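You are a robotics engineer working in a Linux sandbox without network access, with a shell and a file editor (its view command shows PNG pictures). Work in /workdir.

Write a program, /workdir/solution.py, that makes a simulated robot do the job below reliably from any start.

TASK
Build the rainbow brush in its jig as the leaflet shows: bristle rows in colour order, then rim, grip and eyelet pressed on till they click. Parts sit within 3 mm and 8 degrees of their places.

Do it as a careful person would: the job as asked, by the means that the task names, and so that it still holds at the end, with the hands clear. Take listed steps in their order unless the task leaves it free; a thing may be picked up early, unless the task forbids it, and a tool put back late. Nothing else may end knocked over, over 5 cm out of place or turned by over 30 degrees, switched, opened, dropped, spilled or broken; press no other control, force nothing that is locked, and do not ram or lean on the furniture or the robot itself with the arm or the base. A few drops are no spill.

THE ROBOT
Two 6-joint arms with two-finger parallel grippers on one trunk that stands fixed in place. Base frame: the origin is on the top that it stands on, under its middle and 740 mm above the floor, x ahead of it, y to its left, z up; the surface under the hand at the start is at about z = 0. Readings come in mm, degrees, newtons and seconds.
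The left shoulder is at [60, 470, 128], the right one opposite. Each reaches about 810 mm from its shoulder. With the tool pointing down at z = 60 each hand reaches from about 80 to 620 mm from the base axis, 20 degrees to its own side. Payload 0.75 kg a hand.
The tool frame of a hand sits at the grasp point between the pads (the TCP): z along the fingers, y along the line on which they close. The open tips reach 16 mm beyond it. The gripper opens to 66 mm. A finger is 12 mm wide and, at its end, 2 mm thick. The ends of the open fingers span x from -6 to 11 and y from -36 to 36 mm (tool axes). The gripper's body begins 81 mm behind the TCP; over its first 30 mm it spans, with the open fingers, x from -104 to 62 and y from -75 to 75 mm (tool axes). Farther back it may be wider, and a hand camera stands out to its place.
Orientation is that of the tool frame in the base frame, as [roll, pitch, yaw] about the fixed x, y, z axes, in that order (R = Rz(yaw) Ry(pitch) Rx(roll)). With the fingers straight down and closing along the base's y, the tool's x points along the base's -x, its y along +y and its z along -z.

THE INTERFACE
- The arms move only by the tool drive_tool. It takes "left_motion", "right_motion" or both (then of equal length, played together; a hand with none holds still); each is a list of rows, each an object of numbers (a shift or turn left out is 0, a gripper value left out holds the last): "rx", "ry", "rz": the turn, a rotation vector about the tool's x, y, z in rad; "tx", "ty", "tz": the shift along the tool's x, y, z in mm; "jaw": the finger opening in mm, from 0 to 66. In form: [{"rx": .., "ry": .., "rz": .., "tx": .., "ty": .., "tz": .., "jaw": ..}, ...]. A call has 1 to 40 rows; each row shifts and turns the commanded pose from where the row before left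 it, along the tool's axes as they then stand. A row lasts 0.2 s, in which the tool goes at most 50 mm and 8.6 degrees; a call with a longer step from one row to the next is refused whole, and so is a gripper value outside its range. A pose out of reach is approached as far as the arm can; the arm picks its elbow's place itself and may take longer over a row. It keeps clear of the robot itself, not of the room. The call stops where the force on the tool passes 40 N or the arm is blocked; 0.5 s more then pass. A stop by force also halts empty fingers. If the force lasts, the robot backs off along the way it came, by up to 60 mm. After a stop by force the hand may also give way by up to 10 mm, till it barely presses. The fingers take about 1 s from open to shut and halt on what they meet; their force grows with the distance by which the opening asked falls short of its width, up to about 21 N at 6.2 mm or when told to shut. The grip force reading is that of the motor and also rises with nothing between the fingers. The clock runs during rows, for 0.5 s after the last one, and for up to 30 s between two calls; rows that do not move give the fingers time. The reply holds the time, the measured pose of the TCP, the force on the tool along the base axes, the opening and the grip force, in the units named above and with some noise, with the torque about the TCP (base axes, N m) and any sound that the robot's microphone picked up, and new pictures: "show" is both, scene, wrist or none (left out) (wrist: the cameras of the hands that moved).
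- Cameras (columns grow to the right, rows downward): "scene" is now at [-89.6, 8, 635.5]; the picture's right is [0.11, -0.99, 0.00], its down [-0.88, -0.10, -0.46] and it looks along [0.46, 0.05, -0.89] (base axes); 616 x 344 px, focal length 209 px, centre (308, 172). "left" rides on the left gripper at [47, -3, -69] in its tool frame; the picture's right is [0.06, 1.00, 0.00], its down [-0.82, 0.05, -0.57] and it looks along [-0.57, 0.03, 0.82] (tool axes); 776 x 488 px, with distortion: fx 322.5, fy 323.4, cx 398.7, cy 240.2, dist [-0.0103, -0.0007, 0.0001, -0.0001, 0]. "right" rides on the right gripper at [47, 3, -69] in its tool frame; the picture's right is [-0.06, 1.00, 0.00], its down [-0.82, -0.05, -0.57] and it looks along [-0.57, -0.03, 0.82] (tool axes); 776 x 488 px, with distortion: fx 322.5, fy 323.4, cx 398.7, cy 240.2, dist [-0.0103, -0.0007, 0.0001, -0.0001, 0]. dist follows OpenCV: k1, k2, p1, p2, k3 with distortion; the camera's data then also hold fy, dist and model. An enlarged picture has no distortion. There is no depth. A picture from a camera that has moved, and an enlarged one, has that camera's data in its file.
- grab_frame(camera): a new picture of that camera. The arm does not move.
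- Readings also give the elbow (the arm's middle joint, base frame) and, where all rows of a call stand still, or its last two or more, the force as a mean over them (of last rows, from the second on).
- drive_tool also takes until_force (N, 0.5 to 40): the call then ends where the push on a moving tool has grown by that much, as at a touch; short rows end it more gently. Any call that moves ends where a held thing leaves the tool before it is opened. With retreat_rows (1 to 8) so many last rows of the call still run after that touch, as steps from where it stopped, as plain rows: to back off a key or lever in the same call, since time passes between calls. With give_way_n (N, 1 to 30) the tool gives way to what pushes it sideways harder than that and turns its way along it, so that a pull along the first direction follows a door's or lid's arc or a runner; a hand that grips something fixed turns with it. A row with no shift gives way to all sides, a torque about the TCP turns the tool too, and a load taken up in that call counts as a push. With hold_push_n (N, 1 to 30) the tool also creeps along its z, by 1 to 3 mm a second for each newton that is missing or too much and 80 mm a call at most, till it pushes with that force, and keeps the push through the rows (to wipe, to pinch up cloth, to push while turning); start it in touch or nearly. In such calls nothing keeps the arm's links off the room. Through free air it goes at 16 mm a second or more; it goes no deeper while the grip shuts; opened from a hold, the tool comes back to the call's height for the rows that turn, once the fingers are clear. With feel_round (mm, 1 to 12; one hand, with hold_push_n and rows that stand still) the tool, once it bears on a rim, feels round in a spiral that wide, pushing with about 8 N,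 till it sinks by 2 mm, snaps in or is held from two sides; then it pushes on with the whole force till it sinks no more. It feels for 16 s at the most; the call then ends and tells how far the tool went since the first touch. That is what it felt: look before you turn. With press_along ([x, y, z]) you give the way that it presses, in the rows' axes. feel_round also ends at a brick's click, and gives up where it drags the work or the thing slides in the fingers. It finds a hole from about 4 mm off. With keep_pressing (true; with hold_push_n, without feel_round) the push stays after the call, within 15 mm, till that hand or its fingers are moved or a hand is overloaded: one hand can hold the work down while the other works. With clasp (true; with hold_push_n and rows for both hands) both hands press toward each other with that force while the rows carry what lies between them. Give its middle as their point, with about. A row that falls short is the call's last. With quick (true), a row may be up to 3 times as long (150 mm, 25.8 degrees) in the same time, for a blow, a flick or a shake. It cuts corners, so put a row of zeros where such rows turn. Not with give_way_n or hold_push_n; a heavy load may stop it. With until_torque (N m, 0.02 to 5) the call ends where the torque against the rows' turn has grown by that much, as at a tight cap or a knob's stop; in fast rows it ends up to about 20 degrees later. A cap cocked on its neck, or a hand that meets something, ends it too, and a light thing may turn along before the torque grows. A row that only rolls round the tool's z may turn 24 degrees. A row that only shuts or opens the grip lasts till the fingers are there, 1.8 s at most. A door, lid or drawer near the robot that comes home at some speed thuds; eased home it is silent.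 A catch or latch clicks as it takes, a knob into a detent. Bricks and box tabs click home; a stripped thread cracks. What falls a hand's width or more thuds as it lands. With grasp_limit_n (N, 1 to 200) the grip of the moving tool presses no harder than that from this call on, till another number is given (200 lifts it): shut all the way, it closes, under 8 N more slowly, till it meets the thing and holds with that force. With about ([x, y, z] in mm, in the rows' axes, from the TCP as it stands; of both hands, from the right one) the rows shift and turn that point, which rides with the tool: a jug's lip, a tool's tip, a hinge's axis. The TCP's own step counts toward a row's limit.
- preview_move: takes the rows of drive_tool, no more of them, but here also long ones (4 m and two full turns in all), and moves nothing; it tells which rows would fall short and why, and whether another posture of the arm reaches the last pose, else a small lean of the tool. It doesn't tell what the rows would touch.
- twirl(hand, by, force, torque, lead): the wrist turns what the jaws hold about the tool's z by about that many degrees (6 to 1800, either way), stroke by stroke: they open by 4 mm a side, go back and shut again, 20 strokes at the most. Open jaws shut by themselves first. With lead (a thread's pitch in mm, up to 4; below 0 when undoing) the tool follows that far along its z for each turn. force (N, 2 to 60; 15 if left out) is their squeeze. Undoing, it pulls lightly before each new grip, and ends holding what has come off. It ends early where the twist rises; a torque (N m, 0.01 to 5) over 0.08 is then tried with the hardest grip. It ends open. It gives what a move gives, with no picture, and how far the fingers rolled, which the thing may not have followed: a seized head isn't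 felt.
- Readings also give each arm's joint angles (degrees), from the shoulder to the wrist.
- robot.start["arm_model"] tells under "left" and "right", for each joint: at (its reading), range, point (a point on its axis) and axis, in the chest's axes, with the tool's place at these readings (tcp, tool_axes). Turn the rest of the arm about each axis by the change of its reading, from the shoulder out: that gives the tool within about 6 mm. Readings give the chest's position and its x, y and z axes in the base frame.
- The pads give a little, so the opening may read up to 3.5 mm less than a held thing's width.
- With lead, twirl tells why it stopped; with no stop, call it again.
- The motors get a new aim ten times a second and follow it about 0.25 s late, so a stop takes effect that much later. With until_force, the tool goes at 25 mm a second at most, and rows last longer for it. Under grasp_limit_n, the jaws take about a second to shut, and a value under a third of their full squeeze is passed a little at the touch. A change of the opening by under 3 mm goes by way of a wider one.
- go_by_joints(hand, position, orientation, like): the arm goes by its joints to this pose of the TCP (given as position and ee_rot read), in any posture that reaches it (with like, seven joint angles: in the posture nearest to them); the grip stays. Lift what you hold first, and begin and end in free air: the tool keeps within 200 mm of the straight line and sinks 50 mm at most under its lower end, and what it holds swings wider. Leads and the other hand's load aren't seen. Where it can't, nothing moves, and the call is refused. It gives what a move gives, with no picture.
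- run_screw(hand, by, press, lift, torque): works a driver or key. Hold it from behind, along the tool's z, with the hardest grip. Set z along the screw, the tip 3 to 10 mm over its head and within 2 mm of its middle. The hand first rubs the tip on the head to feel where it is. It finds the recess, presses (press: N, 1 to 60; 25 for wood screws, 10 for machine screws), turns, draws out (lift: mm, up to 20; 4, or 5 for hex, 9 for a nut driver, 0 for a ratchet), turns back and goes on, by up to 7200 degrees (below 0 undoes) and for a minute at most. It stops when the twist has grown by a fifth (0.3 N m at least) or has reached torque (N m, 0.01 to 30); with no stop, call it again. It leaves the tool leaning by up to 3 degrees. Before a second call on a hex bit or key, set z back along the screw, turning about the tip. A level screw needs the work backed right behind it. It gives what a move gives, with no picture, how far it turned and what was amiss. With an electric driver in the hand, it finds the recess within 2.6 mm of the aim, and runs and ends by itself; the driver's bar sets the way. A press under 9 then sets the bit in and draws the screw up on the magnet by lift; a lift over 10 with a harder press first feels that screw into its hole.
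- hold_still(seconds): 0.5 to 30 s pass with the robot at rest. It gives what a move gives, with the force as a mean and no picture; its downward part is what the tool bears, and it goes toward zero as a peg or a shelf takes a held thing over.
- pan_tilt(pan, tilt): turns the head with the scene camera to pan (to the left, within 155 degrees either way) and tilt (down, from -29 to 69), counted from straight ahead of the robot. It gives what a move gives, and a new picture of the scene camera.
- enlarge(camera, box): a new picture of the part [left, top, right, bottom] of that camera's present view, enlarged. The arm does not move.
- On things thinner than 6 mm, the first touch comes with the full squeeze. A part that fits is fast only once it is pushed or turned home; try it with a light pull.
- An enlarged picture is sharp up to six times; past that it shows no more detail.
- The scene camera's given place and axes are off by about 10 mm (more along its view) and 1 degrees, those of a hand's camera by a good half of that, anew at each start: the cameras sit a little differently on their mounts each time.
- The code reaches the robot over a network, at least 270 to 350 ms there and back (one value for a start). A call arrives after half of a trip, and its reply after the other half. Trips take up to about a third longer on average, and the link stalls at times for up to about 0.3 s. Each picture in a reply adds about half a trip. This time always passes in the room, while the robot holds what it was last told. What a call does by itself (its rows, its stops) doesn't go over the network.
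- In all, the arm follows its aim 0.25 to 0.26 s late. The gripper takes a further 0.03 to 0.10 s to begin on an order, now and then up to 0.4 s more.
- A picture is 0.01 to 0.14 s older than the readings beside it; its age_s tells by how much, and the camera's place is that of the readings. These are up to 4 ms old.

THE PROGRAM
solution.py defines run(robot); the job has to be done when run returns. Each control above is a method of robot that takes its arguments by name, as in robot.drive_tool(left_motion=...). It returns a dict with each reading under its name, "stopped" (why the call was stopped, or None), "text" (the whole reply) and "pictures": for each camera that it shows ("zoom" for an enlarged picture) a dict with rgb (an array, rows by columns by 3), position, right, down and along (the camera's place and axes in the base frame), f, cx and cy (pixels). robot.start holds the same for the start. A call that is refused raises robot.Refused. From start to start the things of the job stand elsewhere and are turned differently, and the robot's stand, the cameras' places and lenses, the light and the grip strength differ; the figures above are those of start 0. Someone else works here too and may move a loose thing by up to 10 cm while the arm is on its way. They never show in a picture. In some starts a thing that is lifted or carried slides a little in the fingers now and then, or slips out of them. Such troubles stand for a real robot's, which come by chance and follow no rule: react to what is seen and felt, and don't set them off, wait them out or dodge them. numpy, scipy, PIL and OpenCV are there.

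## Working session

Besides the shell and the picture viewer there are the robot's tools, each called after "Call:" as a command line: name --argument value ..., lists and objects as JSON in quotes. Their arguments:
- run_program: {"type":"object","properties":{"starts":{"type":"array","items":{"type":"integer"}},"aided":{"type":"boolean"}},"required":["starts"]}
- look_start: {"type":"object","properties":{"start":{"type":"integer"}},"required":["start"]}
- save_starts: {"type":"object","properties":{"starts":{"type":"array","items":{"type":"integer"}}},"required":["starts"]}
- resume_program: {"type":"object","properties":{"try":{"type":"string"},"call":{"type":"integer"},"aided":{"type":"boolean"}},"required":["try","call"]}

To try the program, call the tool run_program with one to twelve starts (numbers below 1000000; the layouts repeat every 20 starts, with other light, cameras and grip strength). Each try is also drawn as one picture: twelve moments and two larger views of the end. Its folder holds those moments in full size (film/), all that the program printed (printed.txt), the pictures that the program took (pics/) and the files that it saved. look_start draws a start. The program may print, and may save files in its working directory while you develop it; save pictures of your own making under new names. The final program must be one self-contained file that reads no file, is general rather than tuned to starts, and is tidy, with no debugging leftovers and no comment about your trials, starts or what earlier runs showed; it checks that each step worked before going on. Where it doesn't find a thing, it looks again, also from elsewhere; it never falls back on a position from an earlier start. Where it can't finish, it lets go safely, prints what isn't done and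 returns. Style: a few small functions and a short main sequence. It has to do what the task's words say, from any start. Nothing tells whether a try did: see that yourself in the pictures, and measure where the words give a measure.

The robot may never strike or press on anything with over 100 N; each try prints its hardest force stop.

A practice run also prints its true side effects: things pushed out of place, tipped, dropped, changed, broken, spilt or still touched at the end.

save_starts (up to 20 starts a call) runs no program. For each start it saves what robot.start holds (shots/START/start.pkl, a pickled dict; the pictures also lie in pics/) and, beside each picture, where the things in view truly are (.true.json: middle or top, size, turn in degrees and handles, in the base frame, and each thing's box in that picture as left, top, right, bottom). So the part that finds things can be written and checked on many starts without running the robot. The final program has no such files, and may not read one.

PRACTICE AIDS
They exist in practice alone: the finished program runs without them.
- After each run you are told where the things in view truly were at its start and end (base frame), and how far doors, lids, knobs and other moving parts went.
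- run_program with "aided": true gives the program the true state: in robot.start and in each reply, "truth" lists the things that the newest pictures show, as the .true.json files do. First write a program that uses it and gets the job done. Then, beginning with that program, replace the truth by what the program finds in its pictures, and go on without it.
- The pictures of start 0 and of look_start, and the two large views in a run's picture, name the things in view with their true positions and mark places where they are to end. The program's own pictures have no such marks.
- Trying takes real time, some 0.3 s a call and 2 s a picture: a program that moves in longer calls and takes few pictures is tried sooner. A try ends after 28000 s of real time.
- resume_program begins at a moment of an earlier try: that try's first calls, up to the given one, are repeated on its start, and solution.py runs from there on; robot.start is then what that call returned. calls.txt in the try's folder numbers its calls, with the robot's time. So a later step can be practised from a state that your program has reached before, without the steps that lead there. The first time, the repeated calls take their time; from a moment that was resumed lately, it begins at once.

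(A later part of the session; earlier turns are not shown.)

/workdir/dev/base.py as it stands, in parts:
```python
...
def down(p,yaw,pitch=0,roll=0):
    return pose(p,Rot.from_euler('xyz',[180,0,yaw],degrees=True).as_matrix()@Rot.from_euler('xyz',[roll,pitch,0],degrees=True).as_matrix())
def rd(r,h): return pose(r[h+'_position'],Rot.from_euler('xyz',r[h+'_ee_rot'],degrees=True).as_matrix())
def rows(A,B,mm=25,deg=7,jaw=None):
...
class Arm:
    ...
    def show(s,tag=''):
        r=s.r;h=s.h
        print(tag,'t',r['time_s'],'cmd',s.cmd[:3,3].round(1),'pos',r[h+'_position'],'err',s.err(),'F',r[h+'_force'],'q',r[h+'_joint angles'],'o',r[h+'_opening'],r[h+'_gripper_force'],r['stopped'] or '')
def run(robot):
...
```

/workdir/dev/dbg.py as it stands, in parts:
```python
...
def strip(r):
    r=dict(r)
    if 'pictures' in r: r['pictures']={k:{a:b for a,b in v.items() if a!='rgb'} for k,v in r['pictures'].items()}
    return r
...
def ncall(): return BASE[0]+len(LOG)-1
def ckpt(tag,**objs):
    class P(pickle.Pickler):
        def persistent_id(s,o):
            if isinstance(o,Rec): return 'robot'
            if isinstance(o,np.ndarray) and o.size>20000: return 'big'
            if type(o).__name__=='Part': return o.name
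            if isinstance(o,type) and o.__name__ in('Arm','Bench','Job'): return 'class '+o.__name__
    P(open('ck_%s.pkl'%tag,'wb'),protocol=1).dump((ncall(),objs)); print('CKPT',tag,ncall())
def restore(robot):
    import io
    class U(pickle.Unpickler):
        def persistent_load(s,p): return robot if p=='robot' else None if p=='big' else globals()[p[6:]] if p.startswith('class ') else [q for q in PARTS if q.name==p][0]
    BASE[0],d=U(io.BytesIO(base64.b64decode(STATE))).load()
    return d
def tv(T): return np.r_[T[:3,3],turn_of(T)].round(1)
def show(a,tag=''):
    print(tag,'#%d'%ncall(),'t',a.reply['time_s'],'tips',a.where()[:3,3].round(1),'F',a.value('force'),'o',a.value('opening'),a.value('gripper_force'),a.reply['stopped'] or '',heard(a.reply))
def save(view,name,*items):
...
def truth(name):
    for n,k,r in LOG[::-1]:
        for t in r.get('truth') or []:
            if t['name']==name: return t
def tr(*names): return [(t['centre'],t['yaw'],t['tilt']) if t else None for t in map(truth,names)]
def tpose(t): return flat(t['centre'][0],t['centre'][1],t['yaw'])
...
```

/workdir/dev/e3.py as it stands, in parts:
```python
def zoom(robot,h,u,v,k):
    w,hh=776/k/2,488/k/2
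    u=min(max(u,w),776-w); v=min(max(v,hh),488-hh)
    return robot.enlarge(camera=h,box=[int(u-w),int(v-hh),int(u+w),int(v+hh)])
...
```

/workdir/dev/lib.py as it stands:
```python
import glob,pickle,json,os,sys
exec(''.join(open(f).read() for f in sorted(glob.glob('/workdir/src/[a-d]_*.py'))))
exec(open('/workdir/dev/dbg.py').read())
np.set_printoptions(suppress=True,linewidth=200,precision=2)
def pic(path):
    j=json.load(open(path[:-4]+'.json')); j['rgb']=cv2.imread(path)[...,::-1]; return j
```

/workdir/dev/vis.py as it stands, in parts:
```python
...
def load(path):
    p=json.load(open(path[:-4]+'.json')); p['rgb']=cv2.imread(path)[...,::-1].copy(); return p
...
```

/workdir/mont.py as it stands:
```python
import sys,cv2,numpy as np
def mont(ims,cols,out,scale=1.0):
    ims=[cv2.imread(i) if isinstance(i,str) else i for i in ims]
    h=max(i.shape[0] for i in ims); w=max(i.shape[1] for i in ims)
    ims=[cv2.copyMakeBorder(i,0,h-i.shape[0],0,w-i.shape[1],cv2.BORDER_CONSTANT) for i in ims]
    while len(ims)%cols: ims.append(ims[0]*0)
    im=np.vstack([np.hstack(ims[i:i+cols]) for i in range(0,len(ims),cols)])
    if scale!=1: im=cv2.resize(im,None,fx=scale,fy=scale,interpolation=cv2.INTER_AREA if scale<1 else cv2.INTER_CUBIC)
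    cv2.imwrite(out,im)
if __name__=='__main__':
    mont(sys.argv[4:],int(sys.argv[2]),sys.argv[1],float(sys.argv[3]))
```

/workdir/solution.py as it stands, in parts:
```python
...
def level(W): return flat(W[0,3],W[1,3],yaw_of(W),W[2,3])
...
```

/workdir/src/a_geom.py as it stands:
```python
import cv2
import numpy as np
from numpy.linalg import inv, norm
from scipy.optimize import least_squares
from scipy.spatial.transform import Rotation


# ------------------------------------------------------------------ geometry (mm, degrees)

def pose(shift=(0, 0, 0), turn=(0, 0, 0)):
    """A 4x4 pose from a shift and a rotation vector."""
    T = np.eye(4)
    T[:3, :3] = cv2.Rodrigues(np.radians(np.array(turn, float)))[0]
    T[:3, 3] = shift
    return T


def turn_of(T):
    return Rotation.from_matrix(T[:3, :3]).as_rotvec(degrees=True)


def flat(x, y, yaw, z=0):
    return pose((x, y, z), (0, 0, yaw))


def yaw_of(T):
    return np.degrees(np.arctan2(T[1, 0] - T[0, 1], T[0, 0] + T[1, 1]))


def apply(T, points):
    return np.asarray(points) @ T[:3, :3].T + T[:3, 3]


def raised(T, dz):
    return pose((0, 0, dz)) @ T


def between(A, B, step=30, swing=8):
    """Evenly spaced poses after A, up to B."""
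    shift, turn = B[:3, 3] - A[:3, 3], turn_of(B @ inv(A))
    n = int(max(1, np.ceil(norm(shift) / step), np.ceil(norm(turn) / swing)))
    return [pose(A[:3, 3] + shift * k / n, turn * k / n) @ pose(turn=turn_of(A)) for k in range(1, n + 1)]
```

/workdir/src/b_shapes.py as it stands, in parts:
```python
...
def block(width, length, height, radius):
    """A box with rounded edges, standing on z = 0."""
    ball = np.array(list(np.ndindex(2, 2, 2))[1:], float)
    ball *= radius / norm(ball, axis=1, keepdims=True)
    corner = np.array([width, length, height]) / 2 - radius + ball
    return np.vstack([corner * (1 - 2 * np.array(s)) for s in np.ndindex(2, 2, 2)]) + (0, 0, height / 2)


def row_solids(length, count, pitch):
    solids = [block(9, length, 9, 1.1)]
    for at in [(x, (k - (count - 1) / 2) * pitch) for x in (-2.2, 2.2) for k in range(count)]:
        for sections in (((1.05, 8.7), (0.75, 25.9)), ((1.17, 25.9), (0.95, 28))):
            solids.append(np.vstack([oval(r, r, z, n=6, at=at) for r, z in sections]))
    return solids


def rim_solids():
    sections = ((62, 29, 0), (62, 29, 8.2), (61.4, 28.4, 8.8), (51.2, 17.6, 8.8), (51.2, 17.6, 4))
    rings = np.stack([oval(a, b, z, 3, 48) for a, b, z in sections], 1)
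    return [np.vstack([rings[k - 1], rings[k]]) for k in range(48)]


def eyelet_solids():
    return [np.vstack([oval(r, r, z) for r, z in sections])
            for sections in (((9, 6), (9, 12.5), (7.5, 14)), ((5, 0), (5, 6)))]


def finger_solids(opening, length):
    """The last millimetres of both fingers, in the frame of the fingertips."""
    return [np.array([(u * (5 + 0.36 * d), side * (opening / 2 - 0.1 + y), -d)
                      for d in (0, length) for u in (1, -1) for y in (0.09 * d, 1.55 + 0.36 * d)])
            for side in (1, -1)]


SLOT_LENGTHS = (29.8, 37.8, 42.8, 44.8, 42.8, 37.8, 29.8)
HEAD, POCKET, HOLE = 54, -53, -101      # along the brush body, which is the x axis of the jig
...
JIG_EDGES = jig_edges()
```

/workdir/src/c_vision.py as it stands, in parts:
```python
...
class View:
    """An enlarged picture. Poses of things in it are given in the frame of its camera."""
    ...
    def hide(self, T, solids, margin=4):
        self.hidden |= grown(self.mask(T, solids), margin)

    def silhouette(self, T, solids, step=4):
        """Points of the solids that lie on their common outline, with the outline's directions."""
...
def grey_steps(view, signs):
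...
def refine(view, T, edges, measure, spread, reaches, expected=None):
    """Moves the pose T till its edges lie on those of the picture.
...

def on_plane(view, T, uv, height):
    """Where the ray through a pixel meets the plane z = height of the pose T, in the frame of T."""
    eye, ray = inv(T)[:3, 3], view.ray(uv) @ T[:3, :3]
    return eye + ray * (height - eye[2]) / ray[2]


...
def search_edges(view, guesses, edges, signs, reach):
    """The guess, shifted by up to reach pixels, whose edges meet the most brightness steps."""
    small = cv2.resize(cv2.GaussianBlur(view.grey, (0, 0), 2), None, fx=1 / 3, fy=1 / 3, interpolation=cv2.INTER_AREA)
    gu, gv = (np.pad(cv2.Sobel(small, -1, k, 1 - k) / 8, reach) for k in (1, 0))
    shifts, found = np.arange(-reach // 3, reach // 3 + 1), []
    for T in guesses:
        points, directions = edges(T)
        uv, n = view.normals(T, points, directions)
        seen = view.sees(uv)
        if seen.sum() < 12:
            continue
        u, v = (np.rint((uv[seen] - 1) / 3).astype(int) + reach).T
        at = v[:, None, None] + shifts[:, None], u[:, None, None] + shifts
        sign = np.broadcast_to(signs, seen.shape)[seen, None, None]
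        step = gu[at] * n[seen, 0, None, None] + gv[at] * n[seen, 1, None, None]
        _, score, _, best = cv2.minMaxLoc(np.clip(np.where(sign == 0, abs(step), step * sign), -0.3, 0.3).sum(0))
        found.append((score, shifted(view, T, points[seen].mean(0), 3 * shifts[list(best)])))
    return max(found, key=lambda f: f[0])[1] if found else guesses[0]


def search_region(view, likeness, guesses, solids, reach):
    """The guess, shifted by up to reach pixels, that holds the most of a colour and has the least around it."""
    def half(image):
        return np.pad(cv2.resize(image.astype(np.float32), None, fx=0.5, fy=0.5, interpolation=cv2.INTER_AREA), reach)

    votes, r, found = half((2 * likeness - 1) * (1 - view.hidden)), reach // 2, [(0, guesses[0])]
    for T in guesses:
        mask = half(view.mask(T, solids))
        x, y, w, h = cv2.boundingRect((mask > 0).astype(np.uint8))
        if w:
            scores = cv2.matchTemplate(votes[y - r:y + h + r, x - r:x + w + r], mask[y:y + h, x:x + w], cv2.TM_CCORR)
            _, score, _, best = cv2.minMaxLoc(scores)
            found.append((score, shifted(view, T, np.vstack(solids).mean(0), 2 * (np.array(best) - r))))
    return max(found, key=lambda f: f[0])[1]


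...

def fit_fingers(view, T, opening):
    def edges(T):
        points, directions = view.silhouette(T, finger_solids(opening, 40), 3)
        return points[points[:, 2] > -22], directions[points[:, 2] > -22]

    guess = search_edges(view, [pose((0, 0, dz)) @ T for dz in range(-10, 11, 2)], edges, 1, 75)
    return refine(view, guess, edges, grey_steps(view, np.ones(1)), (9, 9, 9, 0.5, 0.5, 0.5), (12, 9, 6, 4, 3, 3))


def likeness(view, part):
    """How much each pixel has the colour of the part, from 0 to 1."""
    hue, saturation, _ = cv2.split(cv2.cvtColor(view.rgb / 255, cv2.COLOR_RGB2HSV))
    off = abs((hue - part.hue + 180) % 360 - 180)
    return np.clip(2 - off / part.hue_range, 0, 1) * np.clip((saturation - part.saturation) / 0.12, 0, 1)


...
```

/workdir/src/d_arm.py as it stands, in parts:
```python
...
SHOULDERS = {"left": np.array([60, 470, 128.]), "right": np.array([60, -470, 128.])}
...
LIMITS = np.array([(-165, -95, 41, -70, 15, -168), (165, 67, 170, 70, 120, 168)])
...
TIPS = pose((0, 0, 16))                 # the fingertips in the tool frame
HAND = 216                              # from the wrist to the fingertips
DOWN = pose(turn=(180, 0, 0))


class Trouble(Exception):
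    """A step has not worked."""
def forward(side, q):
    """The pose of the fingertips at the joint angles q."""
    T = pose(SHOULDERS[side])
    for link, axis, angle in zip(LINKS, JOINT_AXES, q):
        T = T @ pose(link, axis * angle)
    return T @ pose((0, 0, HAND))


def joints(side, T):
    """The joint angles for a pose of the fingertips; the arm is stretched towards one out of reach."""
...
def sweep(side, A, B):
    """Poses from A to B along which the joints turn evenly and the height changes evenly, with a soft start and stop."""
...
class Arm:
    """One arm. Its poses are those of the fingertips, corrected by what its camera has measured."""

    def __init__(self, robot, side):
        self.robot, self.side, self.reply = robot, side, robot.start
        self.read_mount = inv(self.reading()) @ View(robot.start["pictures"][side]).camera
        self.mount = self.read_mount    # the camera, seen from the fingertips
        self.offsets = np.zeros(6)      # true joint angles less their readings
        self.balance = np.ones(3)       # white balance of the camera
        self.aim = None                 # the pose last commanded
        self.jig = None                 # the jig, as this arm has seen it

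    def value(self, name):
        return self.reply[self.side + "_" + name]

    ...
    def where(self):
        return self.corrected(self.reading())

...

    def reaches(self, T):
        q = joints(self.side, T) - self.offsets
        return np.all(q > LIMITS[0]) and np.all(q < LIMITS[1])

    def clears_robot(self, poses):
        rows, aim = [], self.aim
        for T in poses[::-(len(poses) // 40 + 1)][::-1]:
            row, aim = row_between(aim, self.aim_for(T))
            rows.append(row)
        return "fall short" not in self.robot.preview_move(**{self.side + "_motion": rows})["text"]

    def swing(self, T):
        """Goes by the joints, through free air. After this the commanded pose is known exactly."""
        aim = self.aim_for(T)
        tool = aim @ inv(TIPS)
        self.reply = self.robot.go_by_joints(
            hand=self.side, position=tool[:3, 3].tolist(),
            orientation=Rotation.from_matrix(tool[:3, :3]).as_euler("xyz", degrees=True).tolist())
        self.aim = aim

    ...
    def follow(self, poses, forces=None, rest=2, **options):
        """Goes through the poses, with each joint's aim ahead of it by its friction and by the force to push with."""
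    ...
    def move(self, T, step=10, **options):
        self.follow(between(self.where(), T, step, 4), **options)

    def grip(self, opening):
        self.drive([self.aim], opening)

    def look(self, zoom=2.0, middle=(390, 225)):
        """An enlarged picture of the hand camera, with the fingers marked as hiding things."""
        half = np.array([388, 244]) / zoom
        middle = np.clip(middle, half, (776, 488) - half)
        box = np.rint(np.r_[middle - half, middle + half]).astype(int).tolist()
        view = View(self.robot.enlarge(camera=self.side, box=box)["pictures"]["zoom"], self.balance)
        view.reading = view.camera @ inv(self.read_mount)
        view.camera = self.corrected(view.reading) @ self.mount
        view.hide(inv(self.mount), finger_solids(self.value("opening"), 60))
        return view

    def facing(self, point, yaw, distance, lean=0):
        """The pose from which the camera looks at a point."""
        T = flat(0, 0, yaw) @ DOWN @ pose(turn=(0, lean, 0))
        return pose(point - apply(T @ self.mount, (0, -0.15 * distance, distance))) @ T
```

View /workdir/v/m.png

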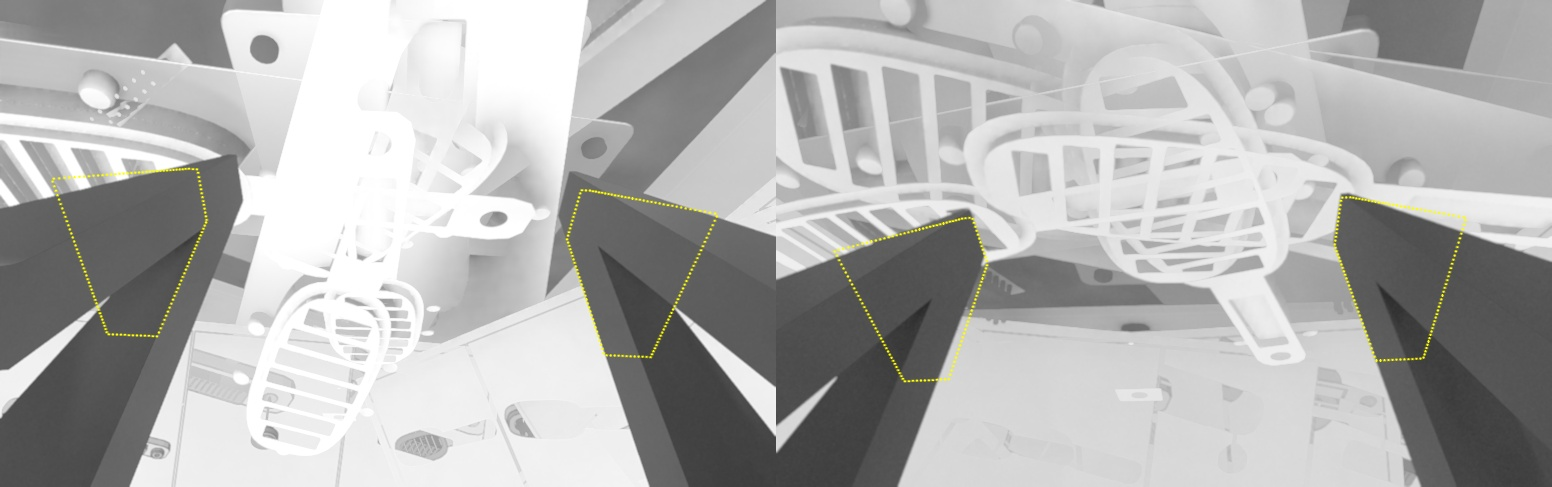

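```bash
cd /workdir; cat > dev/fin.py <<'E'
exec(open('/workdir/dev/lib.py').read())
fs=sorted(glob.glob('runs/022_start0/pics/*zoom.png')); L=pickle.load(open('runs/022_start0/log.pkl','rb'))
D=[]
for s,ff in (('left',fs[:5]),('right',fs[5:10])):
    V=[View(pic(f)) for f in ff]; v=V[0]; v.grey=np.max([w.grey for w in V],0); v.rgb=np.dstack([v.grey]*3)*16
    r=L[0][2]; T=pose(r[s+'_position'],Rotation.from_euler('xyz',r[s+'_ee_rot'],degrees=True).as_rotvec(degrees=True))@TIPS
    p=dict(r['pictures'][s]); p['rgb']=np.zeros((4,4,3)); mount=inv(T)@View(p).camera
    print(s,r[s+'_opening'],L[4][2][s+'_opening'],tv(mount))
    D.append((s,v,mount))
def fs_(opening,length,w=5,xp=.36,xm=.36,yi=.09,yo=.36,t=1.55):
    return [np.array([(x,side*(opening/2-.1+y),-d) for d in (0,length) for x in (w+xp*d,-w-xm*d) for y in (yi*d,t+yo*d)]) for side in (1,-1)]
def fit(v,T,**k):
    def edges(T):
        P,Dr=v.silhouette(T,fs_(66,50,**k),3); m=P[:,2]>-30; return P[m],Dr[m]
    best=[]
    for dz in range(-10,11,4):
        g=search_edges(v,[pose((0,0,dz))@T],edges,1,75)
        best.append(refine(v,g,edges,grey_steps(v,np.ones(1)),(9,9,9,.5,.5,.5),(12,9,6,4,3,3)))
    return max(best,key=lambda b:b[1])
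for k in [dict(xp=a,xm=b) for a in (.2,.25,.3,.36) for b in (.25,.36,.45)]:
    print(k,[(tv(m@F).tolist(),round(float(sh),2)) for s,v,m in D for F,sh in [fit(v,inv(m),**k)]])
E
python3 dev/fin.py
```

```text
left 66.0 66.0 [ 46.6  -2.9 -84.7 -28.1 -26.4  83.5]
right 66.0 66.0 [ 46.3   2.7 -84.3 -26.9 -28.5  90.1]
{'xp': 0.2, 'xm': 0.25} [([3.9, 2.9, 0.9, -0.3, -0.9, 0.4], 0.59), ([-1.8, -4.6, -0.3, -0.1, -1.3, 0.4], 0.59)]
{'xp': 0.2, 'xm': 0.36} [([0.8, 0.3, 9.6, 0.2, -1.2, -0.5], 0.92), ([-0.7, -4.3, -3.6, -0.5, -1.6, 0.3], 0.98)]
{'xp': 0.2, 'xm': 0.45} [([1.5, 0.8, 7.9, 0.1, -1.1, -0.3], 0.61), ([-0.6, -4.1, -3.8, -0.1, -1.5, 0.6], 0.7)]
{'xp': 0.25, 'xm': 0.25} [([0.6, 0.3, 9.8, 0.3, 0.9, -0.4], 0.66), ([-1.5, -4.4, -1.8, -0.2, 0.6, 0.3], 0.68)]
{'xp': 0.25, 'xm': 0.36} [([7.7, 0.2, -11.4, 0.3, 0.8, -0.3], 0.72), ([-0.3, -4.3, -5.1, -0.0, 0.6, 0.4], 0.83)]
{'xp': 0.25, 'xm': 0.45} [([6.0, 3.2, -6.1, -0.0, 1.0, 0.8], 0.54), ([-0.7, -4.2, -3.9, -0.2, 0.6, 0.4], 0.66)]
{'xp': 0.3, 'xm': 0.25} [([-0.5, 0.3, 9.7, 0.2, 0.3, -0.2], 0.41), ([-1.6, -4.2, -3.7, -0.3, 0.6, 0.3], 0.42)]
{'xp': 0.3, 'xm': 0.36} [([0.9, 0.4, 9.0, 0.1, -0.5, -0.2], 0.54), ([-0.6, -4.5, -5.8, -0.1, -0.2, -0.0], 0.44)]
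{'xp': 0.3, 'xm': 0.45} [([0.1, 0.2, 9.6, -0.3, 0.1, 0.4], 0.33), ([-3.7, -2.4, 1.5, 0.2, -0.5, 0.2], 0.31)]
{'xp': 0.36, 'xm': 0.25} [([-1.0, 0.3, 9.6, 0.3, 0.1, 0.1], 0.34), ([-1.8, -4.2, -3.7, -0.2, 0.2, 0.2], 0.39)]
{'xp': 0.36, 'xm': 0.36} [([0.9, 0.5, 8.7, 0.0, -0.5, -0.1], 0.54), ([-1.4, -4.4, -10.0, -0.3, -0.5, 0.1], 0.44)]
{'xp': 0.36, 'xm': 0.45} [([-0.8, -0.5, 9.5, -0.2, 0.0, 0.3], 0.21), ([-3.0, -3.1, -3.3, 0.4, -0.1, -0.2], 0.3)]
```

```bash
cd /workdir; sed -i '/^for k in \[dict/,$d' dev/fin.py; cat >> dev/fin.py <<'E'
for k in [dict(xp=a,xm=b,yo=c) for a,c in ((.21,.36),(.22,.36),(.23,.36),(.36,.5),(.36,.55),(.36,.6)) for b in (.34,.36,.38)]:
    print(k,[(tv(m@F).tolist(),round(float(sh),2)) for s,v,m in D for F,sh in [fit(v,inv(m),**k)]])
os.chdir('v')
for s,v,m in D:
    k=dict(xp=.22,xm=.36); F,sh=fit(v,inv(m),**k); save(v,s,(F,fs_(66,30,**k)))
E
python3 dev/fin.py;  python3 mont.py v/m.png 2 1 v/o-01_left.jpg v/o-01_right.jpg
```

```text
left 66.0 66.0 [ 46.6  -2.9 -84.7 -28.1 -26.4  83.5]
right 66.0 66.0 [ 46.3   2.7 -84.3 -26.9 -28.5  90.1]
{'xp': 0.21, 'xm': 0.34, 'yo': 0.36} [([0.8, 0.3, 9.9, 0.2, -0.7, -0.5], 0.92), ([-0.9, -4.3, -3.4, -0.3, -1.1, 0.3], 0.96)]
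{'xp': 0.21, 'xm': 0.36, 'yo': 0.36} [([0.9, 0.3, 9.4, 0.2, -0.8, -0.5], 0.92), ([-0.7, -4.3, -3.9, -0.5, -1.3, 0.3], 0.98)]
{'xp': 0.21, 'xm': 0.38, 'yo': 0.36} [([1.0, 0.3, 9.2, 0.2, -0.8, -0.5], 0.81), ([-0.7, -4.1, -3.9, 0.0, -1.2, 0.6], 0.87)]
{'xp': 0.22, 'xm': 0.34, 'yo': 0.36} [([0.8, 0.3, 9.7, 0.2, -0.4, -0.5], 0.93), ([-0.8, -4.3, -3.6, -0.5, -0.8, 0.2], 0.98)]
{'xp': 0.22, 'xm': 0.36, 'yo': 0.36} [([0.9, 0.3, 9.3, 0.2, -0.4, -0.4], 0.9), ([-0.6, -4.3, -4.2, -0.3, -0.9, 0.3], 0.93)]
{'xp': 0.22, 'xm': 0.38, 'yo': 0.36} [([7.6, 0.2, -11.2, 0.1, -0.5, -0.4], 0.75), ([-0.4, -4.3, -4.8, 0.0, -0.8, 0.4], 0.84)]
{'xp': 0.23, 'xm': 0.34, 'yo': 0.36} [([0.8, 0.3, 9.4, 0.2, 0.0, -0.5], 0.92), ([-0.7, -4.3, -3.9, -0.5, -0.4, 0.2], 0.98)]
{'xp': 0.23, 'xm': 0.36, 'yo': 0.36} [([1.0, 0.4, 9.1, 0.2, 0.1, -0.4], 0.84), ([-0.5, -4.3, -4.5, -0.2, -0.4, 0.3], 0.88)]
{'xp': 0.23, 'xm': 0.38, 'yo': 0.36} [([5.1, 3.4, -3.0, -0.4, 0.2, 0.7], 0.73), ([-0.3, -4.3, -5.0, 0.0, -0.4, 0.4], 0.82)]
{'xp': 0.36, 'xm': 0.34, 'yo': 0.5} [([3.4, -2.2, -5.0, 0.2, -0.1, -0.2], 0.44), ([-0.9, -4.2, -5.3, -0.4, -0.2, 0.3], 0.48)]
{'xp': 0.36, 'xm': 0.36, 'yo': 0.5} [([3.5, -2.2, -5.4, 0.2, -0.7, -0.1], 0.44), ([-1.6, -4.3, -11.1, -0.3, -0.5, 0.1], 0.44)]
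{'xp': 0.36, 'xm': 0.38, 'yo': 0.5} [([3.5, -2.1, -7.2, -0.2, -0.6, -0.1], 0.36), ([-6.1, -1.8, 1.4, 0.3, -0.1, -0.1], 0.36)]
{'xp': 0.36, 'xm': 0.34, 'yo': 0.55} [([0.2, 0.5, 5.2, 0.2, -0.2, 0.0], 0.43), ([-0.8, -4.4, -4.9, -0.4, -0.3, -0.1], 0.48)]
{'xp': 0.36, 'xm': 0.36, 'yo': 0.55} [([3.5, 3.0, -9.0, 0.1, -0.8, 0.1], 0.43), ([-1.1, -4.6, -8.6, -0.3, -0.5, -0.3], 0.48)]
{'xp': 0.36, 'xm': 0.38, 'yo': 0.55} [([3.7, -2.1, -5.9, -0.2, -0.6, -0.1], 0.36), ([-0.3, -4.6, -5.6, 0.2, -0.3, -0.1], 0.37)]
{'xp': 0.36, 'xm': 0.34, 'yo': 0.6} [([3.5, 3.0, -8.5, 0.1, -0.2, 0.1], 0.43), ([-0.8, -4.5, -4.7, -0.5, -0.2, -0.1], 0.48)]
{'xp': 0.36, 'xm': 0.36, 'yo': 0.6} [([3.6, -2.1, -5.3, 0.2, -0.6, 0.1], 0.44), ([-0.5, -4.6, -5.2, -0.1, -0.3, -0.2], 0.42)]
{'xp': 0.36, 'xm': 0.38, 'yo': 0.6} [([3.8, -2.1, -5.8, -0.3, -0.6, -0.0], 0.36), ([-0.3, -4.6, -5.5, 0.2, -0.3, -0.1], 0.37)]
```

View /workdir/v/m.png

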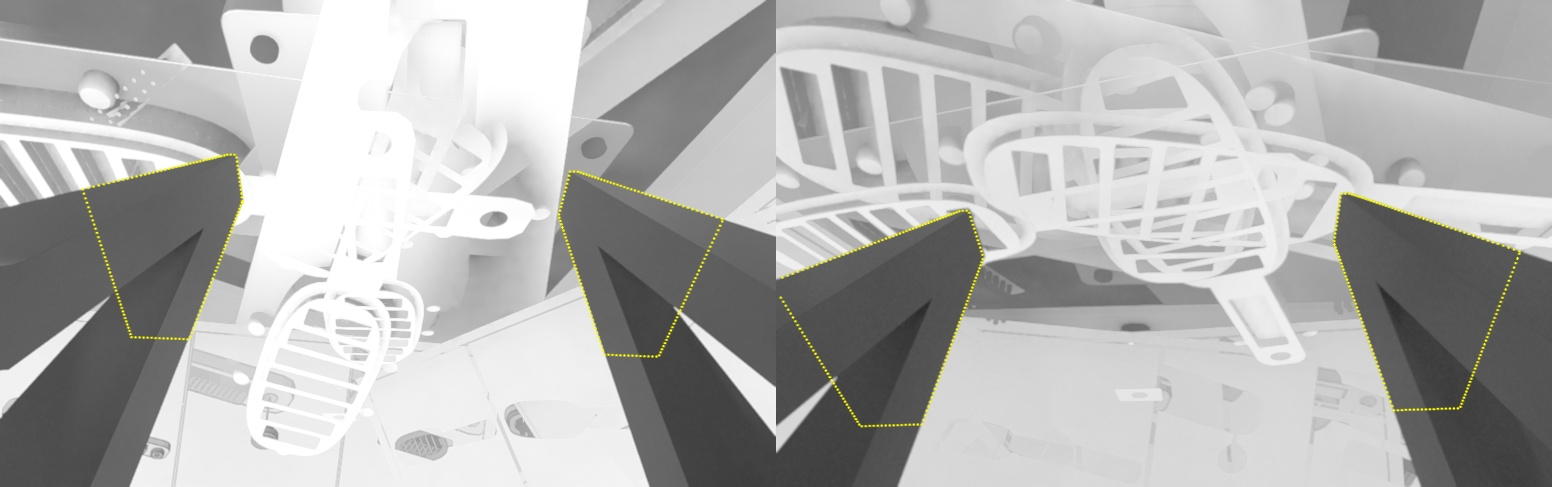

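```bash
cd /workdir; python3 - <<'E'
s=open('src/b_shapes.py').read()
s=s.replace('''    return [np.array([(u * (5 + 0.36 * d), side * (opening / 2 - 0.1 + y), -d)
                      for d in (0, length) for u in (1, -1) for y in (0.09 * d, 1.55 + 0.36 * d)])
            for side in (1, -1)]''','''    return [np.array([(x, side * (opening / 2 - 0.1 + y), -d) for d in (0, length)
                      for x in (5 + 0.225 * d, -5 - 0.34 * d) for y in (0.09 * d, 1.55 + 0.36 * d)])
            for side in (1, -1)]''')
open('src/b_shapes.py','w').write(s)
s=open('src/c_vision.py').read()
a=s.index('def fit_fingers'); b=s.index('def likeness')
s=s[:a]+'''def fit_fingers(view, T, opening):
    def edges(T):
        points, directions = view.silhouette(T, finger_solids(opening, 50), 3)
        return points[points[:, 2] > -30], directions[points[:, 2] > -30]

    guesses = [search_edges(view, [pose((0, 0, dz)) @ T], edges, 1, 120) for dz in range(-20, 21, 4)]
    return best(refine(view, guess, edges, grey_steps(view, np.ones(1)), (9, 9, 9, 0.5, 0.5, 0.5), (12, 9, 6, 4, 3, 3))
                for guess in guesses)


'''+s[b:]
s=s.replace('''def on_plane(''','''def best(fits):
    return max(fits, key=lambda fit: fit[1])


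def on_plane(''').replace("_, score, _, best = cv2.minMaxLoc(np","_, score, _, peak = cv2.minMaxLoc(np").replace("shifts[list(best)]","shifts[list(peak)]").replace("_, score, _, best = cv2.minMaxLoc(scores)","_, score, _, peak = cv2.minMaxLoc(scores)").replace("np.array(best) - r","np.array(peak) - r")
open('src/c_vision.py','w').write(s)
s=open('src/a_geom.py').read()
s=s.replace('''def between(''','''def level(T):
    return flat(T[0, 3], T[1, 3], yaw_of(T), T[2, 3])


def tilt_of(T):
    return np.degrees(np.arccos(np.clip(T[2, 2], -1, 1)))


def between(''')
open('src/a_geom.py','w').write(s)

s=open('src/d_arm.py').read()
s=s.replace('''DOWN = pose(turn=(180, 0, 0))
''','''DOWN = pose(turn=(180, 0, 0))
HAND_BODY = np.array([(x, y, z) for x in np.linspace(-104, 62, 7) for y in np.linspace(-75, 75, 7) for z in (-97, -130, -160)]
                     + [(x, y, -250) for x in (-40, 40) for y in (-40, 40)])
''')
s=s.replace('''    def __init__(self, robot, side):
        self.robot, self.side, self.reply = robot, side, robot.start
''','''    def __init__(self, robot, side):
        self.robot, self.side, self.reply = robot, side, robot.start
        self.leaflet = None
''')
s=s.replace('''    def reaches(self, T):
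        q = joints(self.side, T) - self.offsets
        return np.all(q > LIMITS[0]) and np.all(q < LIMITS[1])
''','''    def room(self, T):
        """How far the body of the hand stays from the leaflet and the table."""
        points = apply(T, HAND_BODY)
        u, v, z = abs(apply(inv(self.leaflet), points)).T
        return min(np.max([u - 210, 0.94 * (v - 96 * (1 - z / 265)), z - 265], 0).min(), points[:, 2].min())

    def reaches(self, T):
        q = joints(self.side, T) - self.offsets
        return np.all(q > LIMITS[0]) and np.all(q < LIMITS[1]) and self.room(T) > 15
''')
s=s.replace('''    def swing(self, T):''','''    def drawn_in(self, T, radius):
        """The pose, brought to this distance from the shoulder."""
        out = (T[:3, 3] - SHOULDERS[self.side]) * (1, 1, 0)
        return pose(out * (radius / norm(out) - 1)) @ T

    def route(self, goal, height):
        """A free path to a pose: up to the given height, across, and down. None if there is none."""
        start = self.where()
        A, B = (raised(T, max(0, height - T[2, 3])) for T in (start, goal))
        if not (self.reaches(goal) and self.clears_robot([B, goal])):
            return None
        for radius in (None, 400, 320, 240):
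            stops = [A, B] if radius is None else [A, self.drawn_in(A, radius), self.drawn_in(B, radius), B]
            path = between(start, A, 15) + sum((sweep(self.side, *leg) for leg in zip(stops, stops[1:])), [])
            path += between(B, goal, 12)
            if min(map(self.room, path)) > min(14, self.room(start) - 2) and self.clears_robot(path):
                return path
        return None

    def go(self, goals, height=65, **options):
        """Goes to the first of the poses to which there is a free path, and tells which that is."""
        for k, goal in enumerate(goals):
            path = self.route(goal, height)
            if path:
                self.follow(path, **options)
                return k
        raise Trouble("no free path for the %s arm" % self.side)

    def swing(self, T):''')
s=s.replace('''    def look(self''','''    def resume(self):
        """Rises clear of the work and makes the commanded pose known again."""
        self.swing(self.where())

    def park(self):
        out = np.sign(SHOULDERS[self.side][1])
        parked = flat(233, 570 * out, 180 + 30 * out, 300) @ DOWN
        if norm(self.where()[:3, 3] - parked[:3, 3]) > 40:
            self.go([parked], 120) if self.aim is not None else self.swing(parked)

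    def look(self''')
open('src/d_arm.py','w').write(s)
E
cat > src/e_parts.py <<'E'

# ------------------------------------------------------------------ the parts

class Part:
    """A part of the brush. Its frame lies in the middle of its underside; the fingers close along its y axis."""

    def __init__(self, name, solids, colour, home, depth, lead, tilt, height, turns=(0, 180), holds=()):
        self.name, self.solids, self.home = name, solids, home
        self.hue, self.hue_range, self.saturation = colour
        self.size = np.ptp(np.vstack(solids), axis=0)
        self.depth = depth                      # from where it enters its seat down to where it is home
        self.lead = np.array(lead, float)       # the point that enters first
        self.tilt = np.array(tilt, float)       # how it is tilted to enter
        self.height = height                    # where the fingertips take it
        self.turns = turns                      # the turns about z that leave it the same
        self.holds = holds                      # further places (x, y, turn) to carry it by

    def grasp(self, lean, x=0, y=0, turn=0):
        return flat(x, y, turn, self.height) @ pose(turn=(0, lean, 0)) @ DOWN


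def bristle_row(k, colour, hue, hue_range, count, pitch):
    length = SLOT_LENGTHS[k] - 0.8
    return Part(colour + " bristle row", row_solids(length, count, pitch), (hue, hue_range, 0.35),
                flat(HEAD + 14 * (k - 3), 0, 0, 15), 9, (4.5, length / 2, 0), (-120 / length, 12, 0), 15,
                holds=[(0, 0, 90)])


ROWS = [bristle_row(k, *row) for k, row in enumerate([
    ("red", 0, 7, 4, 5.33), ("orange", 16, 7, 6, 4.78), ("yellow", 48, 8, 7, 4.58), ("green", 105, 14, 7, 4.58),
    ("teal", 182, 14, 7, 4.58), ("blue", 230, 12, 6, 4.78), ("purple", 262, 12, 4, 5.33)])]
RIM = Part("brush rim", rim_solids(), (327, 14, 0.2), flat(HEAD, 0, 0, 20), 4, (50, 17, 0), (-2, 1.5, 0), 4,
           holds=[(0, 23.3, 0), (0, -23.3, 0), (56.6, 0, 90), (-56.6, 0, 90)])
GRIP = Part("handle grip", [block(60, 15, 11, 2)], (327, 14, 0.2), flat(POCKET, 0, 0, 16), 4, (30, 7.5, 0), (-8, 2.5, 0), 6.5,
            holds=[(20, 0, 0), (-20, 0, 0)])
EYELET = Part("hanging eyelet", eyelet_solids(), (36, 14, 0.25), flat(HOLE, 0, 0, 14), 6, (5, 0, 0), (0, 10, 0), 9,
              turns=range(0, 360, 30))
PARTS = ROWS + [RIM, GRIP, EYELET]

E
cat > src/g_work.py <<'E'

# ------------------------------------------------------------------ measuring an arm against the jig

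def solve_arm(arm, sights, mount, mount_spread):
    """Finds the joint offsets, the camera's mount and the jig's place that agree best with all sights of the jig."""
    def model(x):
        return mount @ pose(x[6:9], x[9:12]), arm.jig @ flat(*x[12:])

    def misses(x):
        camera, jig = model(x)
        out = [x / np.r_[1, 1, 1, 3, 3, 3, [mount_spread] * 3, 0.5, 0.5, 0.5, 20, 20, 3]]
        for q, T in sights:
            E, centre = inv(jig) @ forward(arm.side, q + x[:6]) @ camera @ T, apply(inv(T), (0, 0, 150))
            out += [(apply(E, centre) - centre) / 0.6, turn_of(E) / 0.25]
        return np.concatenate(out)

    x = least_squares(misses, np.zeros(15), loss="soft_l1").x
    arm.offsets, (arm.mount, arm.jig) = x[:6], model(x)
    print("cal", x, abs(misses(x)[15:]).max())  # DEBUG


def jig_viewpoints(arm, used):
    """Poses from which the arm sees the jig, those most unlike the used ones first."""
    poses = [arm.facing(apply(arm.jig, (x, 0, 22)), yaw, distance, lean) for x in (-70, -10, 54)
             for yaw in range(90, 271, 20) for distance in (160, 190) for lean in (-25, 0, 12)]
    poses = [T for T in poses if T[2, 3] > 70 and arm.reaches(T) and arm.room(T) > 45]
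    angles = np.array([joints(arm.side, T) for T in poses + used]) * (2, 1, 1, 2, 2, 0.4)
    new, old = angles[:len(poses)], angles[len(poses):]
    rank = -norm(new[:, None] - old, axis=2).min(1) if used else norm(new - new.mean(0), axis=1)
    return [poses[k] for k in np.argsort(rank)]


def calibrate(arm, jig):
    arm.jig, views, sights, used = jig, [], [], []
    while len(sights) < 5:
        if len(views) == 12:
            raise Trouble("the %s camera does not find the jig" % arm.side)
        poses = jig_viewpoints(arm, used)
        used.append(poses[arm.go(poses, 100, jaw=66)])
        views.append(arm.look(1.6))
        T, share = fit_jig(views[-1], inv(views[-1].camera) @ arm.jig, 60 if len(sights) > 2 else 150)
        if share > 0.65:
            sights.append((joints(arm.side, views[-1].reading), T))
            solve_arm(arm, sights, arm.read_mount, 5)
    views[0].grey, views[0].hidden[:] = np.max([view.grey for view in views], 0), 0
    fingers, share = fit_fingers(views[0], inv(arm.read_mount), arm.value("opening"))
    solve_arm(arm, sights, inv(fingers) if share > 0.6 else arm.mount, 0.2)


# ------------------------------------------------------------------ handling the parts

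def see_standing(arm, part, guess, reach, yaws):
    """The pose of a part that stands on the table near the guess."""
    view = arm.look(np.clip(170 / part.size.max(), 1.3, 2))
    guesses = [inv(view.camera) @ guess @ flat(0, 0, yaw) for yaw in yaws]
    T, share = fit_part(view, part, guesses, reach, (5, 5, 5, 0.5, 0.5, 5))
    if share < 0.5:
        raise Trouble("the %s is not where it was" % part.name)
    return level(view.camera @ T)


def see_held(arm, view, part, held):
    """The pose of a held part, seen from the fingertips."""
    T, share = fit_part(view, part, [inv(arm.mount) @ held], 16, (3, 3, 3, 3, 3, 3))
    if share < 0.5:
        raise Trouble("the %s is not in the fingers as it should be" % part.name)
    return arm.mount @ T


def see_jig(arm, view, fitted):
    for part in fitted:
        view.hide(inv(view.camera) @ arm.jig @ part.home, part.solids, 8)
    T, share = fit_jig(view, inv(view.camera) @ arm.jig)
    if share < 0.6:
        T, share = fit_jig(view, inv(view.camera) @ arm.jig, 60)
    if share < 0.5:
        raise Trouble("the brush is not seen in its jig")
    arm.jig = view.camera @ T


def pick(arm, part, place, grasp):
    """Takes a part from above it. Gives its pose seen from the fingertips."""
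    for _ in range(4):
        place = see_standing(arm, part, place, 60, range(-12, 13, 4))
        if norm((arm.where() - place @ grasp)[:2, 3]) < 2.5 and (arm.where() - place @ grasp)[2, 3] < 24:
            break
        arm.move(raised(place @ grasp, 18))
    arm.move(place @ grasp, 6)
    held = inv(arm.where()) @ place
    arm.grip(0)
    if arm.value("opening") < 3:
        raise Trouble("the fingers have missed the " + part.name)
    return pose((0, -(held @ grasp)[1, 3], 0)) @ held


def entering(part, home, offset, tilt=1):
    """The pose of a part whose leading point lies at this offset from the mouth of its seat."""
    return home @ pose(part.lead + (0, 0, part.depth) + offset, part.tilt * tilt) @ pose(-part.lead)


def fitting_ways(arm, part, jig):
    """The (home, grasp) pairs with which this arm can fit the part, best first."""
    ways = []
    for lean in (8, 0, 16, 24):
        for turn in (0,) if part in ROWS else part.turns:
            home, grasp = part.home @ flat(0, 0, turn), part.grasp(lean)
            poses = [jig @ home @ grasp] + [entering(part, jig @ home, (0, 0, dz)) @ grasp for dz in (0, 28)]
            if all(arm.reaches(T) for T in poses):
                ways.append((abs(joints(arm.side, poses[0])[5]) // 100, len(ways), home, grasp))
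    return [way[2:] for way in sorted(ways)]

E
cat > dev/x_common.py <<'E'
P={p.name.split()[0 if 'row' in p.name else 1]:p for p in PARTS}
_fp,_fj,_ff=fit_part,fit_jig,fit_fingers
def fit_part(v,p,*a,**k):
    T,sh=_fp(v,p,*a,**k); save(v,'p',(T,p.solids)); print(' #%d'%ncall(),p.name.split()[0],'%.2f'%sh,tv(v.camera@T)); return T,sh
def fit_jig(v,*a,**k):
    T,sh=_fj(v,*a,**k); save(v,'j',(T,JIG_EDGES[0])); print(' #%d'%ncall(),'jig %.2f'%sh,tv(v.camera@T)); return T,sh
def fit_fingers(v,G,o):
    T,sh=_ff(v,G,o); print(' fingers %.2f'%sh,tv(inv(G)@T)); return T,sh
def lead_at(arm,p,home,H): return apply(inv(home)@arm.where()@H,p.lead)-p.lead-(0,0,p.depth)
def setup(robot,sides=('left','right')):
    A={s:Arm(robot,s) for s in ('left','right')}; jig=tpose(truth('brush body')); t=truth('leaflet')
    for a in A.values(): a.leaflet=tpose(t) if t else flat(700,0,-90); a.park()
    for s in sides[::1]:
        calibrate(A[s],jig)
        if s!=sides[-1]: A[s].park()
    return A['left'],A['right'],jig
def fetch(arm,p,jig):
    W=pose(arm.jig[:3,3]-jig[:3,3])@tpose(truth(p.name))
    opts=[(h,G,W@flat(0,0,t)) for h,G in fitting_ways(arm,p,arm.jig) for t in p.turns]
    opts=[o for o in opts if arm.reaches(o[2]@o[1]) and arm.clears_robot([o[2]@o[1]])]
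    h,G,W=opts[arm.go([raised(W@G,35) for h,G,W in opts],jaw=66)]
    H=pick(arm,p,W,G); show(arm,'shut')
    return h,H
def both(arm,p,h,H,done=()):
    v=arm.look(np.clip(170 / p.size.max(), 1.3, 2)); H=see_held(arm,v,p,H); v.hide(inv(arm.mount)@H,p.solids); see_jig(arm,v,done)
    print('  held',tv(DOWN@H),'lead',lead_at(arm,p,arm.jig@h,H),'turn',turn_of(inv(arm.jig@h)@arm.where()@H)); return H
E
cat > mk.sh <<'E'
#!/bin/bash
# mk.sh experiment.py [checkpoint.pkl]
cd /workdir; cat src/[a-g]_*.py dev/dbg.py > solution.py
[ -n "$2" ] && echo "STATE='$(base64 -w0 $2)'" >> solution.py
cat dev/x_common.py $1 >> solution.py
E
sed -i 's/\[a-d\]/[a-g]/' dev/lib.py
cat > dev/e15.py <<'E'
def main(robot):
    L,R,jig=setup(robot,('right',)); ckpt('cal',R=R,L=L,jig=jig)
    p=P['rim']; h,H=fetch(R,p,jig)
    R.go([entering(p,R.jig@h,(0,0,27))@inv(H)],56); H=both(R,p,h,H)
    R.move(entering(p,R.jig@h,(1.2,1.2,6))@inv(H)); H=both(R,p,h,H)
    ckpt('rim',R=R,L=L,H=H,h=h,jig=jig)
E
./mk.sh dev/e15.py
```

```text
(no output)
```

Call:
run_program --starts '[1]' --aided true

```text
start 1: the program ran to its end; ended at 77 s after 52 calls; force stops 0; side effects: rb rim is still touched; picture: runs/023_start1/film.png
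truly, at the start (base frame, mm): red bristle row middle [142.0, -16.0, 14.0], turned -159.0 degrees; orange bristle row middle [278.0, -386.0, 14.0], turned 141.0 degrees; yellow bristle row middle [433.0, 186.0, 14.0], turned -65.0 degrees; green bristle row middle [545.0, -475.0, 14.0], turned 103.0 degrees; teal bristle row middle [494.0, 190.0, 14.0], turned 161.0 degrees; blue bristle row middle [418.0, -352.0, 14.0], turned -70.0 degrees; purple bristle row middle [515.0, -24.0, 14.0], turned 62.0 degrees; brush rim middle [224.0, -104.0, 5.0], turned 94.0 degrees; handle grip middle [190.0, 115.0, 6.0], turned -13.0 degrees; hanging eyelet middle [456.0, -161.0, 7.0], turned -96.0 degrees; brush body middle [370.0, -86.0, 16.0], turned -90.0 degrees; eyelet stand middle [335.0, -400.0, 5.0], turned -90.0 degrees; leaflet middle [663.0, 29.0, 133.0], turned -91.0 degrees
truly, at the end (base frame, mm): red bristle row middle [142.0, -16.0, 14.0], turned -159.0 degrees; orange bristle row middle [278.0, -386.0, 14.0], turned 141.0 degrees; yellow bristle row middle [433.0, 186.0, 14.0], turned -65.0 degrees; green bristle row middle [545.0, -475.0, 14.0], turned 103.0 degrees; teal bristle row middle [494.0, 190.0, 14.0], turned 161.0 degrees; blue bristle row middle [418.0, -352.0, 14.0], turned -70.0 degrees; purple bristle row middle [515.0, -24.0, 14.0], turned 62.0 degrees; brush rim middle [371.0, -142.0, 35.0], turned -90.0 degrees; handle grip middle [190.0, 115.0, 6.0], turned -13.0 degrees; hanging eyelet middle [456.0, -161.0, 7.0], turned -96.0 degrees; brush body middle [370.0, -86.0, 16.0], turned -90.0 degrees; eyelet stand middle [335.0, -400.0, 5.0], turned -90.0 degrees; leaflet middle [663.0, 29.0, 133.0], turned -91.0 degrees
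 #6 jig 0.84 [366.  -81.2  -4.5  -2.3   1.1 -86.2]
cal [-0.14 -0.29 -0.16 -1.3  -1.36  1.97 -0.33 -0.24 -0.44 -0.07 -0.03  0.04 -6.19  7.27  1.89] 12.153684777874835
 #10 jig 0.91 [369.3 -87.1  -0.6  -0.   -1.7 -88.2]
cal [ 0.15 -0.62 -0.06 -0.78 -0.71  3.71 -6.38 -2.91  1.11 -0.69 -0.09  0.05  6.26 -5.44 -1.54] 11.757822218953983
 #14 jig 0.86 [372.8 -86.6  -1.   -0.    0.  -89.6]
cal [ 0.05 -0.39 -0.14 -0.88 -0.85  3.68 -7.27 -1.67  0.15 -0.7  -0.03  0.1   1.01  2.06  0.01] 3.5603425514169382
 #18 jig 0.94 [375.8 -87.6   0.3   0.2   0.1 -89.6]
cal [ 0.01 -0.26 -0.19 -0.87 -0.85  3.52 -8.35 -1.26 -0.3  -0.75  0.01  0.13  0.78  0.75  0.14] 1.786471551045672
 #22 jig 0.83 [376.1 -88.3  -0.5  -0.1  -0.2 -89.5]
cal [ 0.04 -0.27 -0.15 -0.9  -0.93  3.91 -7.79 -0.91 -0.36 -0.74 -0.08  0.07 -0.2   0.31 -0.35] 1.799442225719035
 fingers 1.00 [ 3.7  7.9  0.7 -0.5  0.8 -0.8]
cal [ 0.09 -0.6   0.66 -0.9  -1.58  3.98 -0.   -0.13 -0.19  0.2   0.08 -0.01  0.78  1.09 -0.58] 3.8756346892159854
CKPT cal 22
 #42 brush 0.77 [ 228.9 -110.    -0.6   -0.1    0.    93.3]
 #44 brush 0.84 [ 228.9 -110.6   -0.2    0.1   -0.2   93.3]
shut #46 t 65.1 tips [ 228.4 -112.1    2.3] F [0.6, 0.7, 4.6] o 57.3 32.9  []
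 #50 brush 0.69 [ 376.1 -143.1   54.5   -0.1    1.8  -90.1]
 #50 jig 0.93 [374.9 -86.1   0.4   0.   -0.5 -90.7]
  held [ 1.6 -0.2 -2.2  0.5 -8.2  0.3] lead [ 3.34  2.31 27.99] turn [-1.53  1.34  0.46]
 #52 brush 0.76 [ 375.1 -142.3   31.6   -0.3    2.3  -90.8]
 #52 jig 0.91 [374.9 -86.    0.1   0.1  -0.6 -90.6]
  held [ 1.6 -0.3 -2.4  0.5 -8.   0.2] lead [2.46 0.97 5.34] turn [-2.06  1.62 -0.26]
CKPT rim 52
```

```bash
cd /workdir; cat > dev/e16.py <<'E'
def main(robot):
    d=restore(robot); R,H,h=d['R'],d['H'],d['h']; p=P['rim']; home=R.jig@h
    def st(t): print(t,'lead',lead_at(R,p,home,H),'turn',turn_of(inv(home)@R.where()@H),'F',R.value('force'),tr(p.name,'brush body'))
    def hand(off,k=1): return entering(p,home,off,k)@inv(H)
    u=home[:3,:3]@(-1,-1,0)
    R.move(hand((1.2,1.2,2.5))); st('hover')
    R.move(hand((1.2,1.2,-2.5))); st('dip')
    R.follow([hand((.6,.6,-3)),hand((0,0,-3.5))],[u*1,u*2]); st('push')
    R.follow([hand((0,0,-4),.6),hand((0,0,-4.5),.2),hand((0,0,-5),0)],[u*2,u*2,u*1]); st('level')
    both(R,p,h,H)
    for F in (5,10,15,20,25,30):
        R.follow([hand((0,0,-5),0)],[np.array([0,0,-F])]); st('press %d'%F)
    both(R,p,h,H)
E
./mk.sh dev/e16.py runs/023_start1/ck_rim.pkl
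```

```text
(no output)
```

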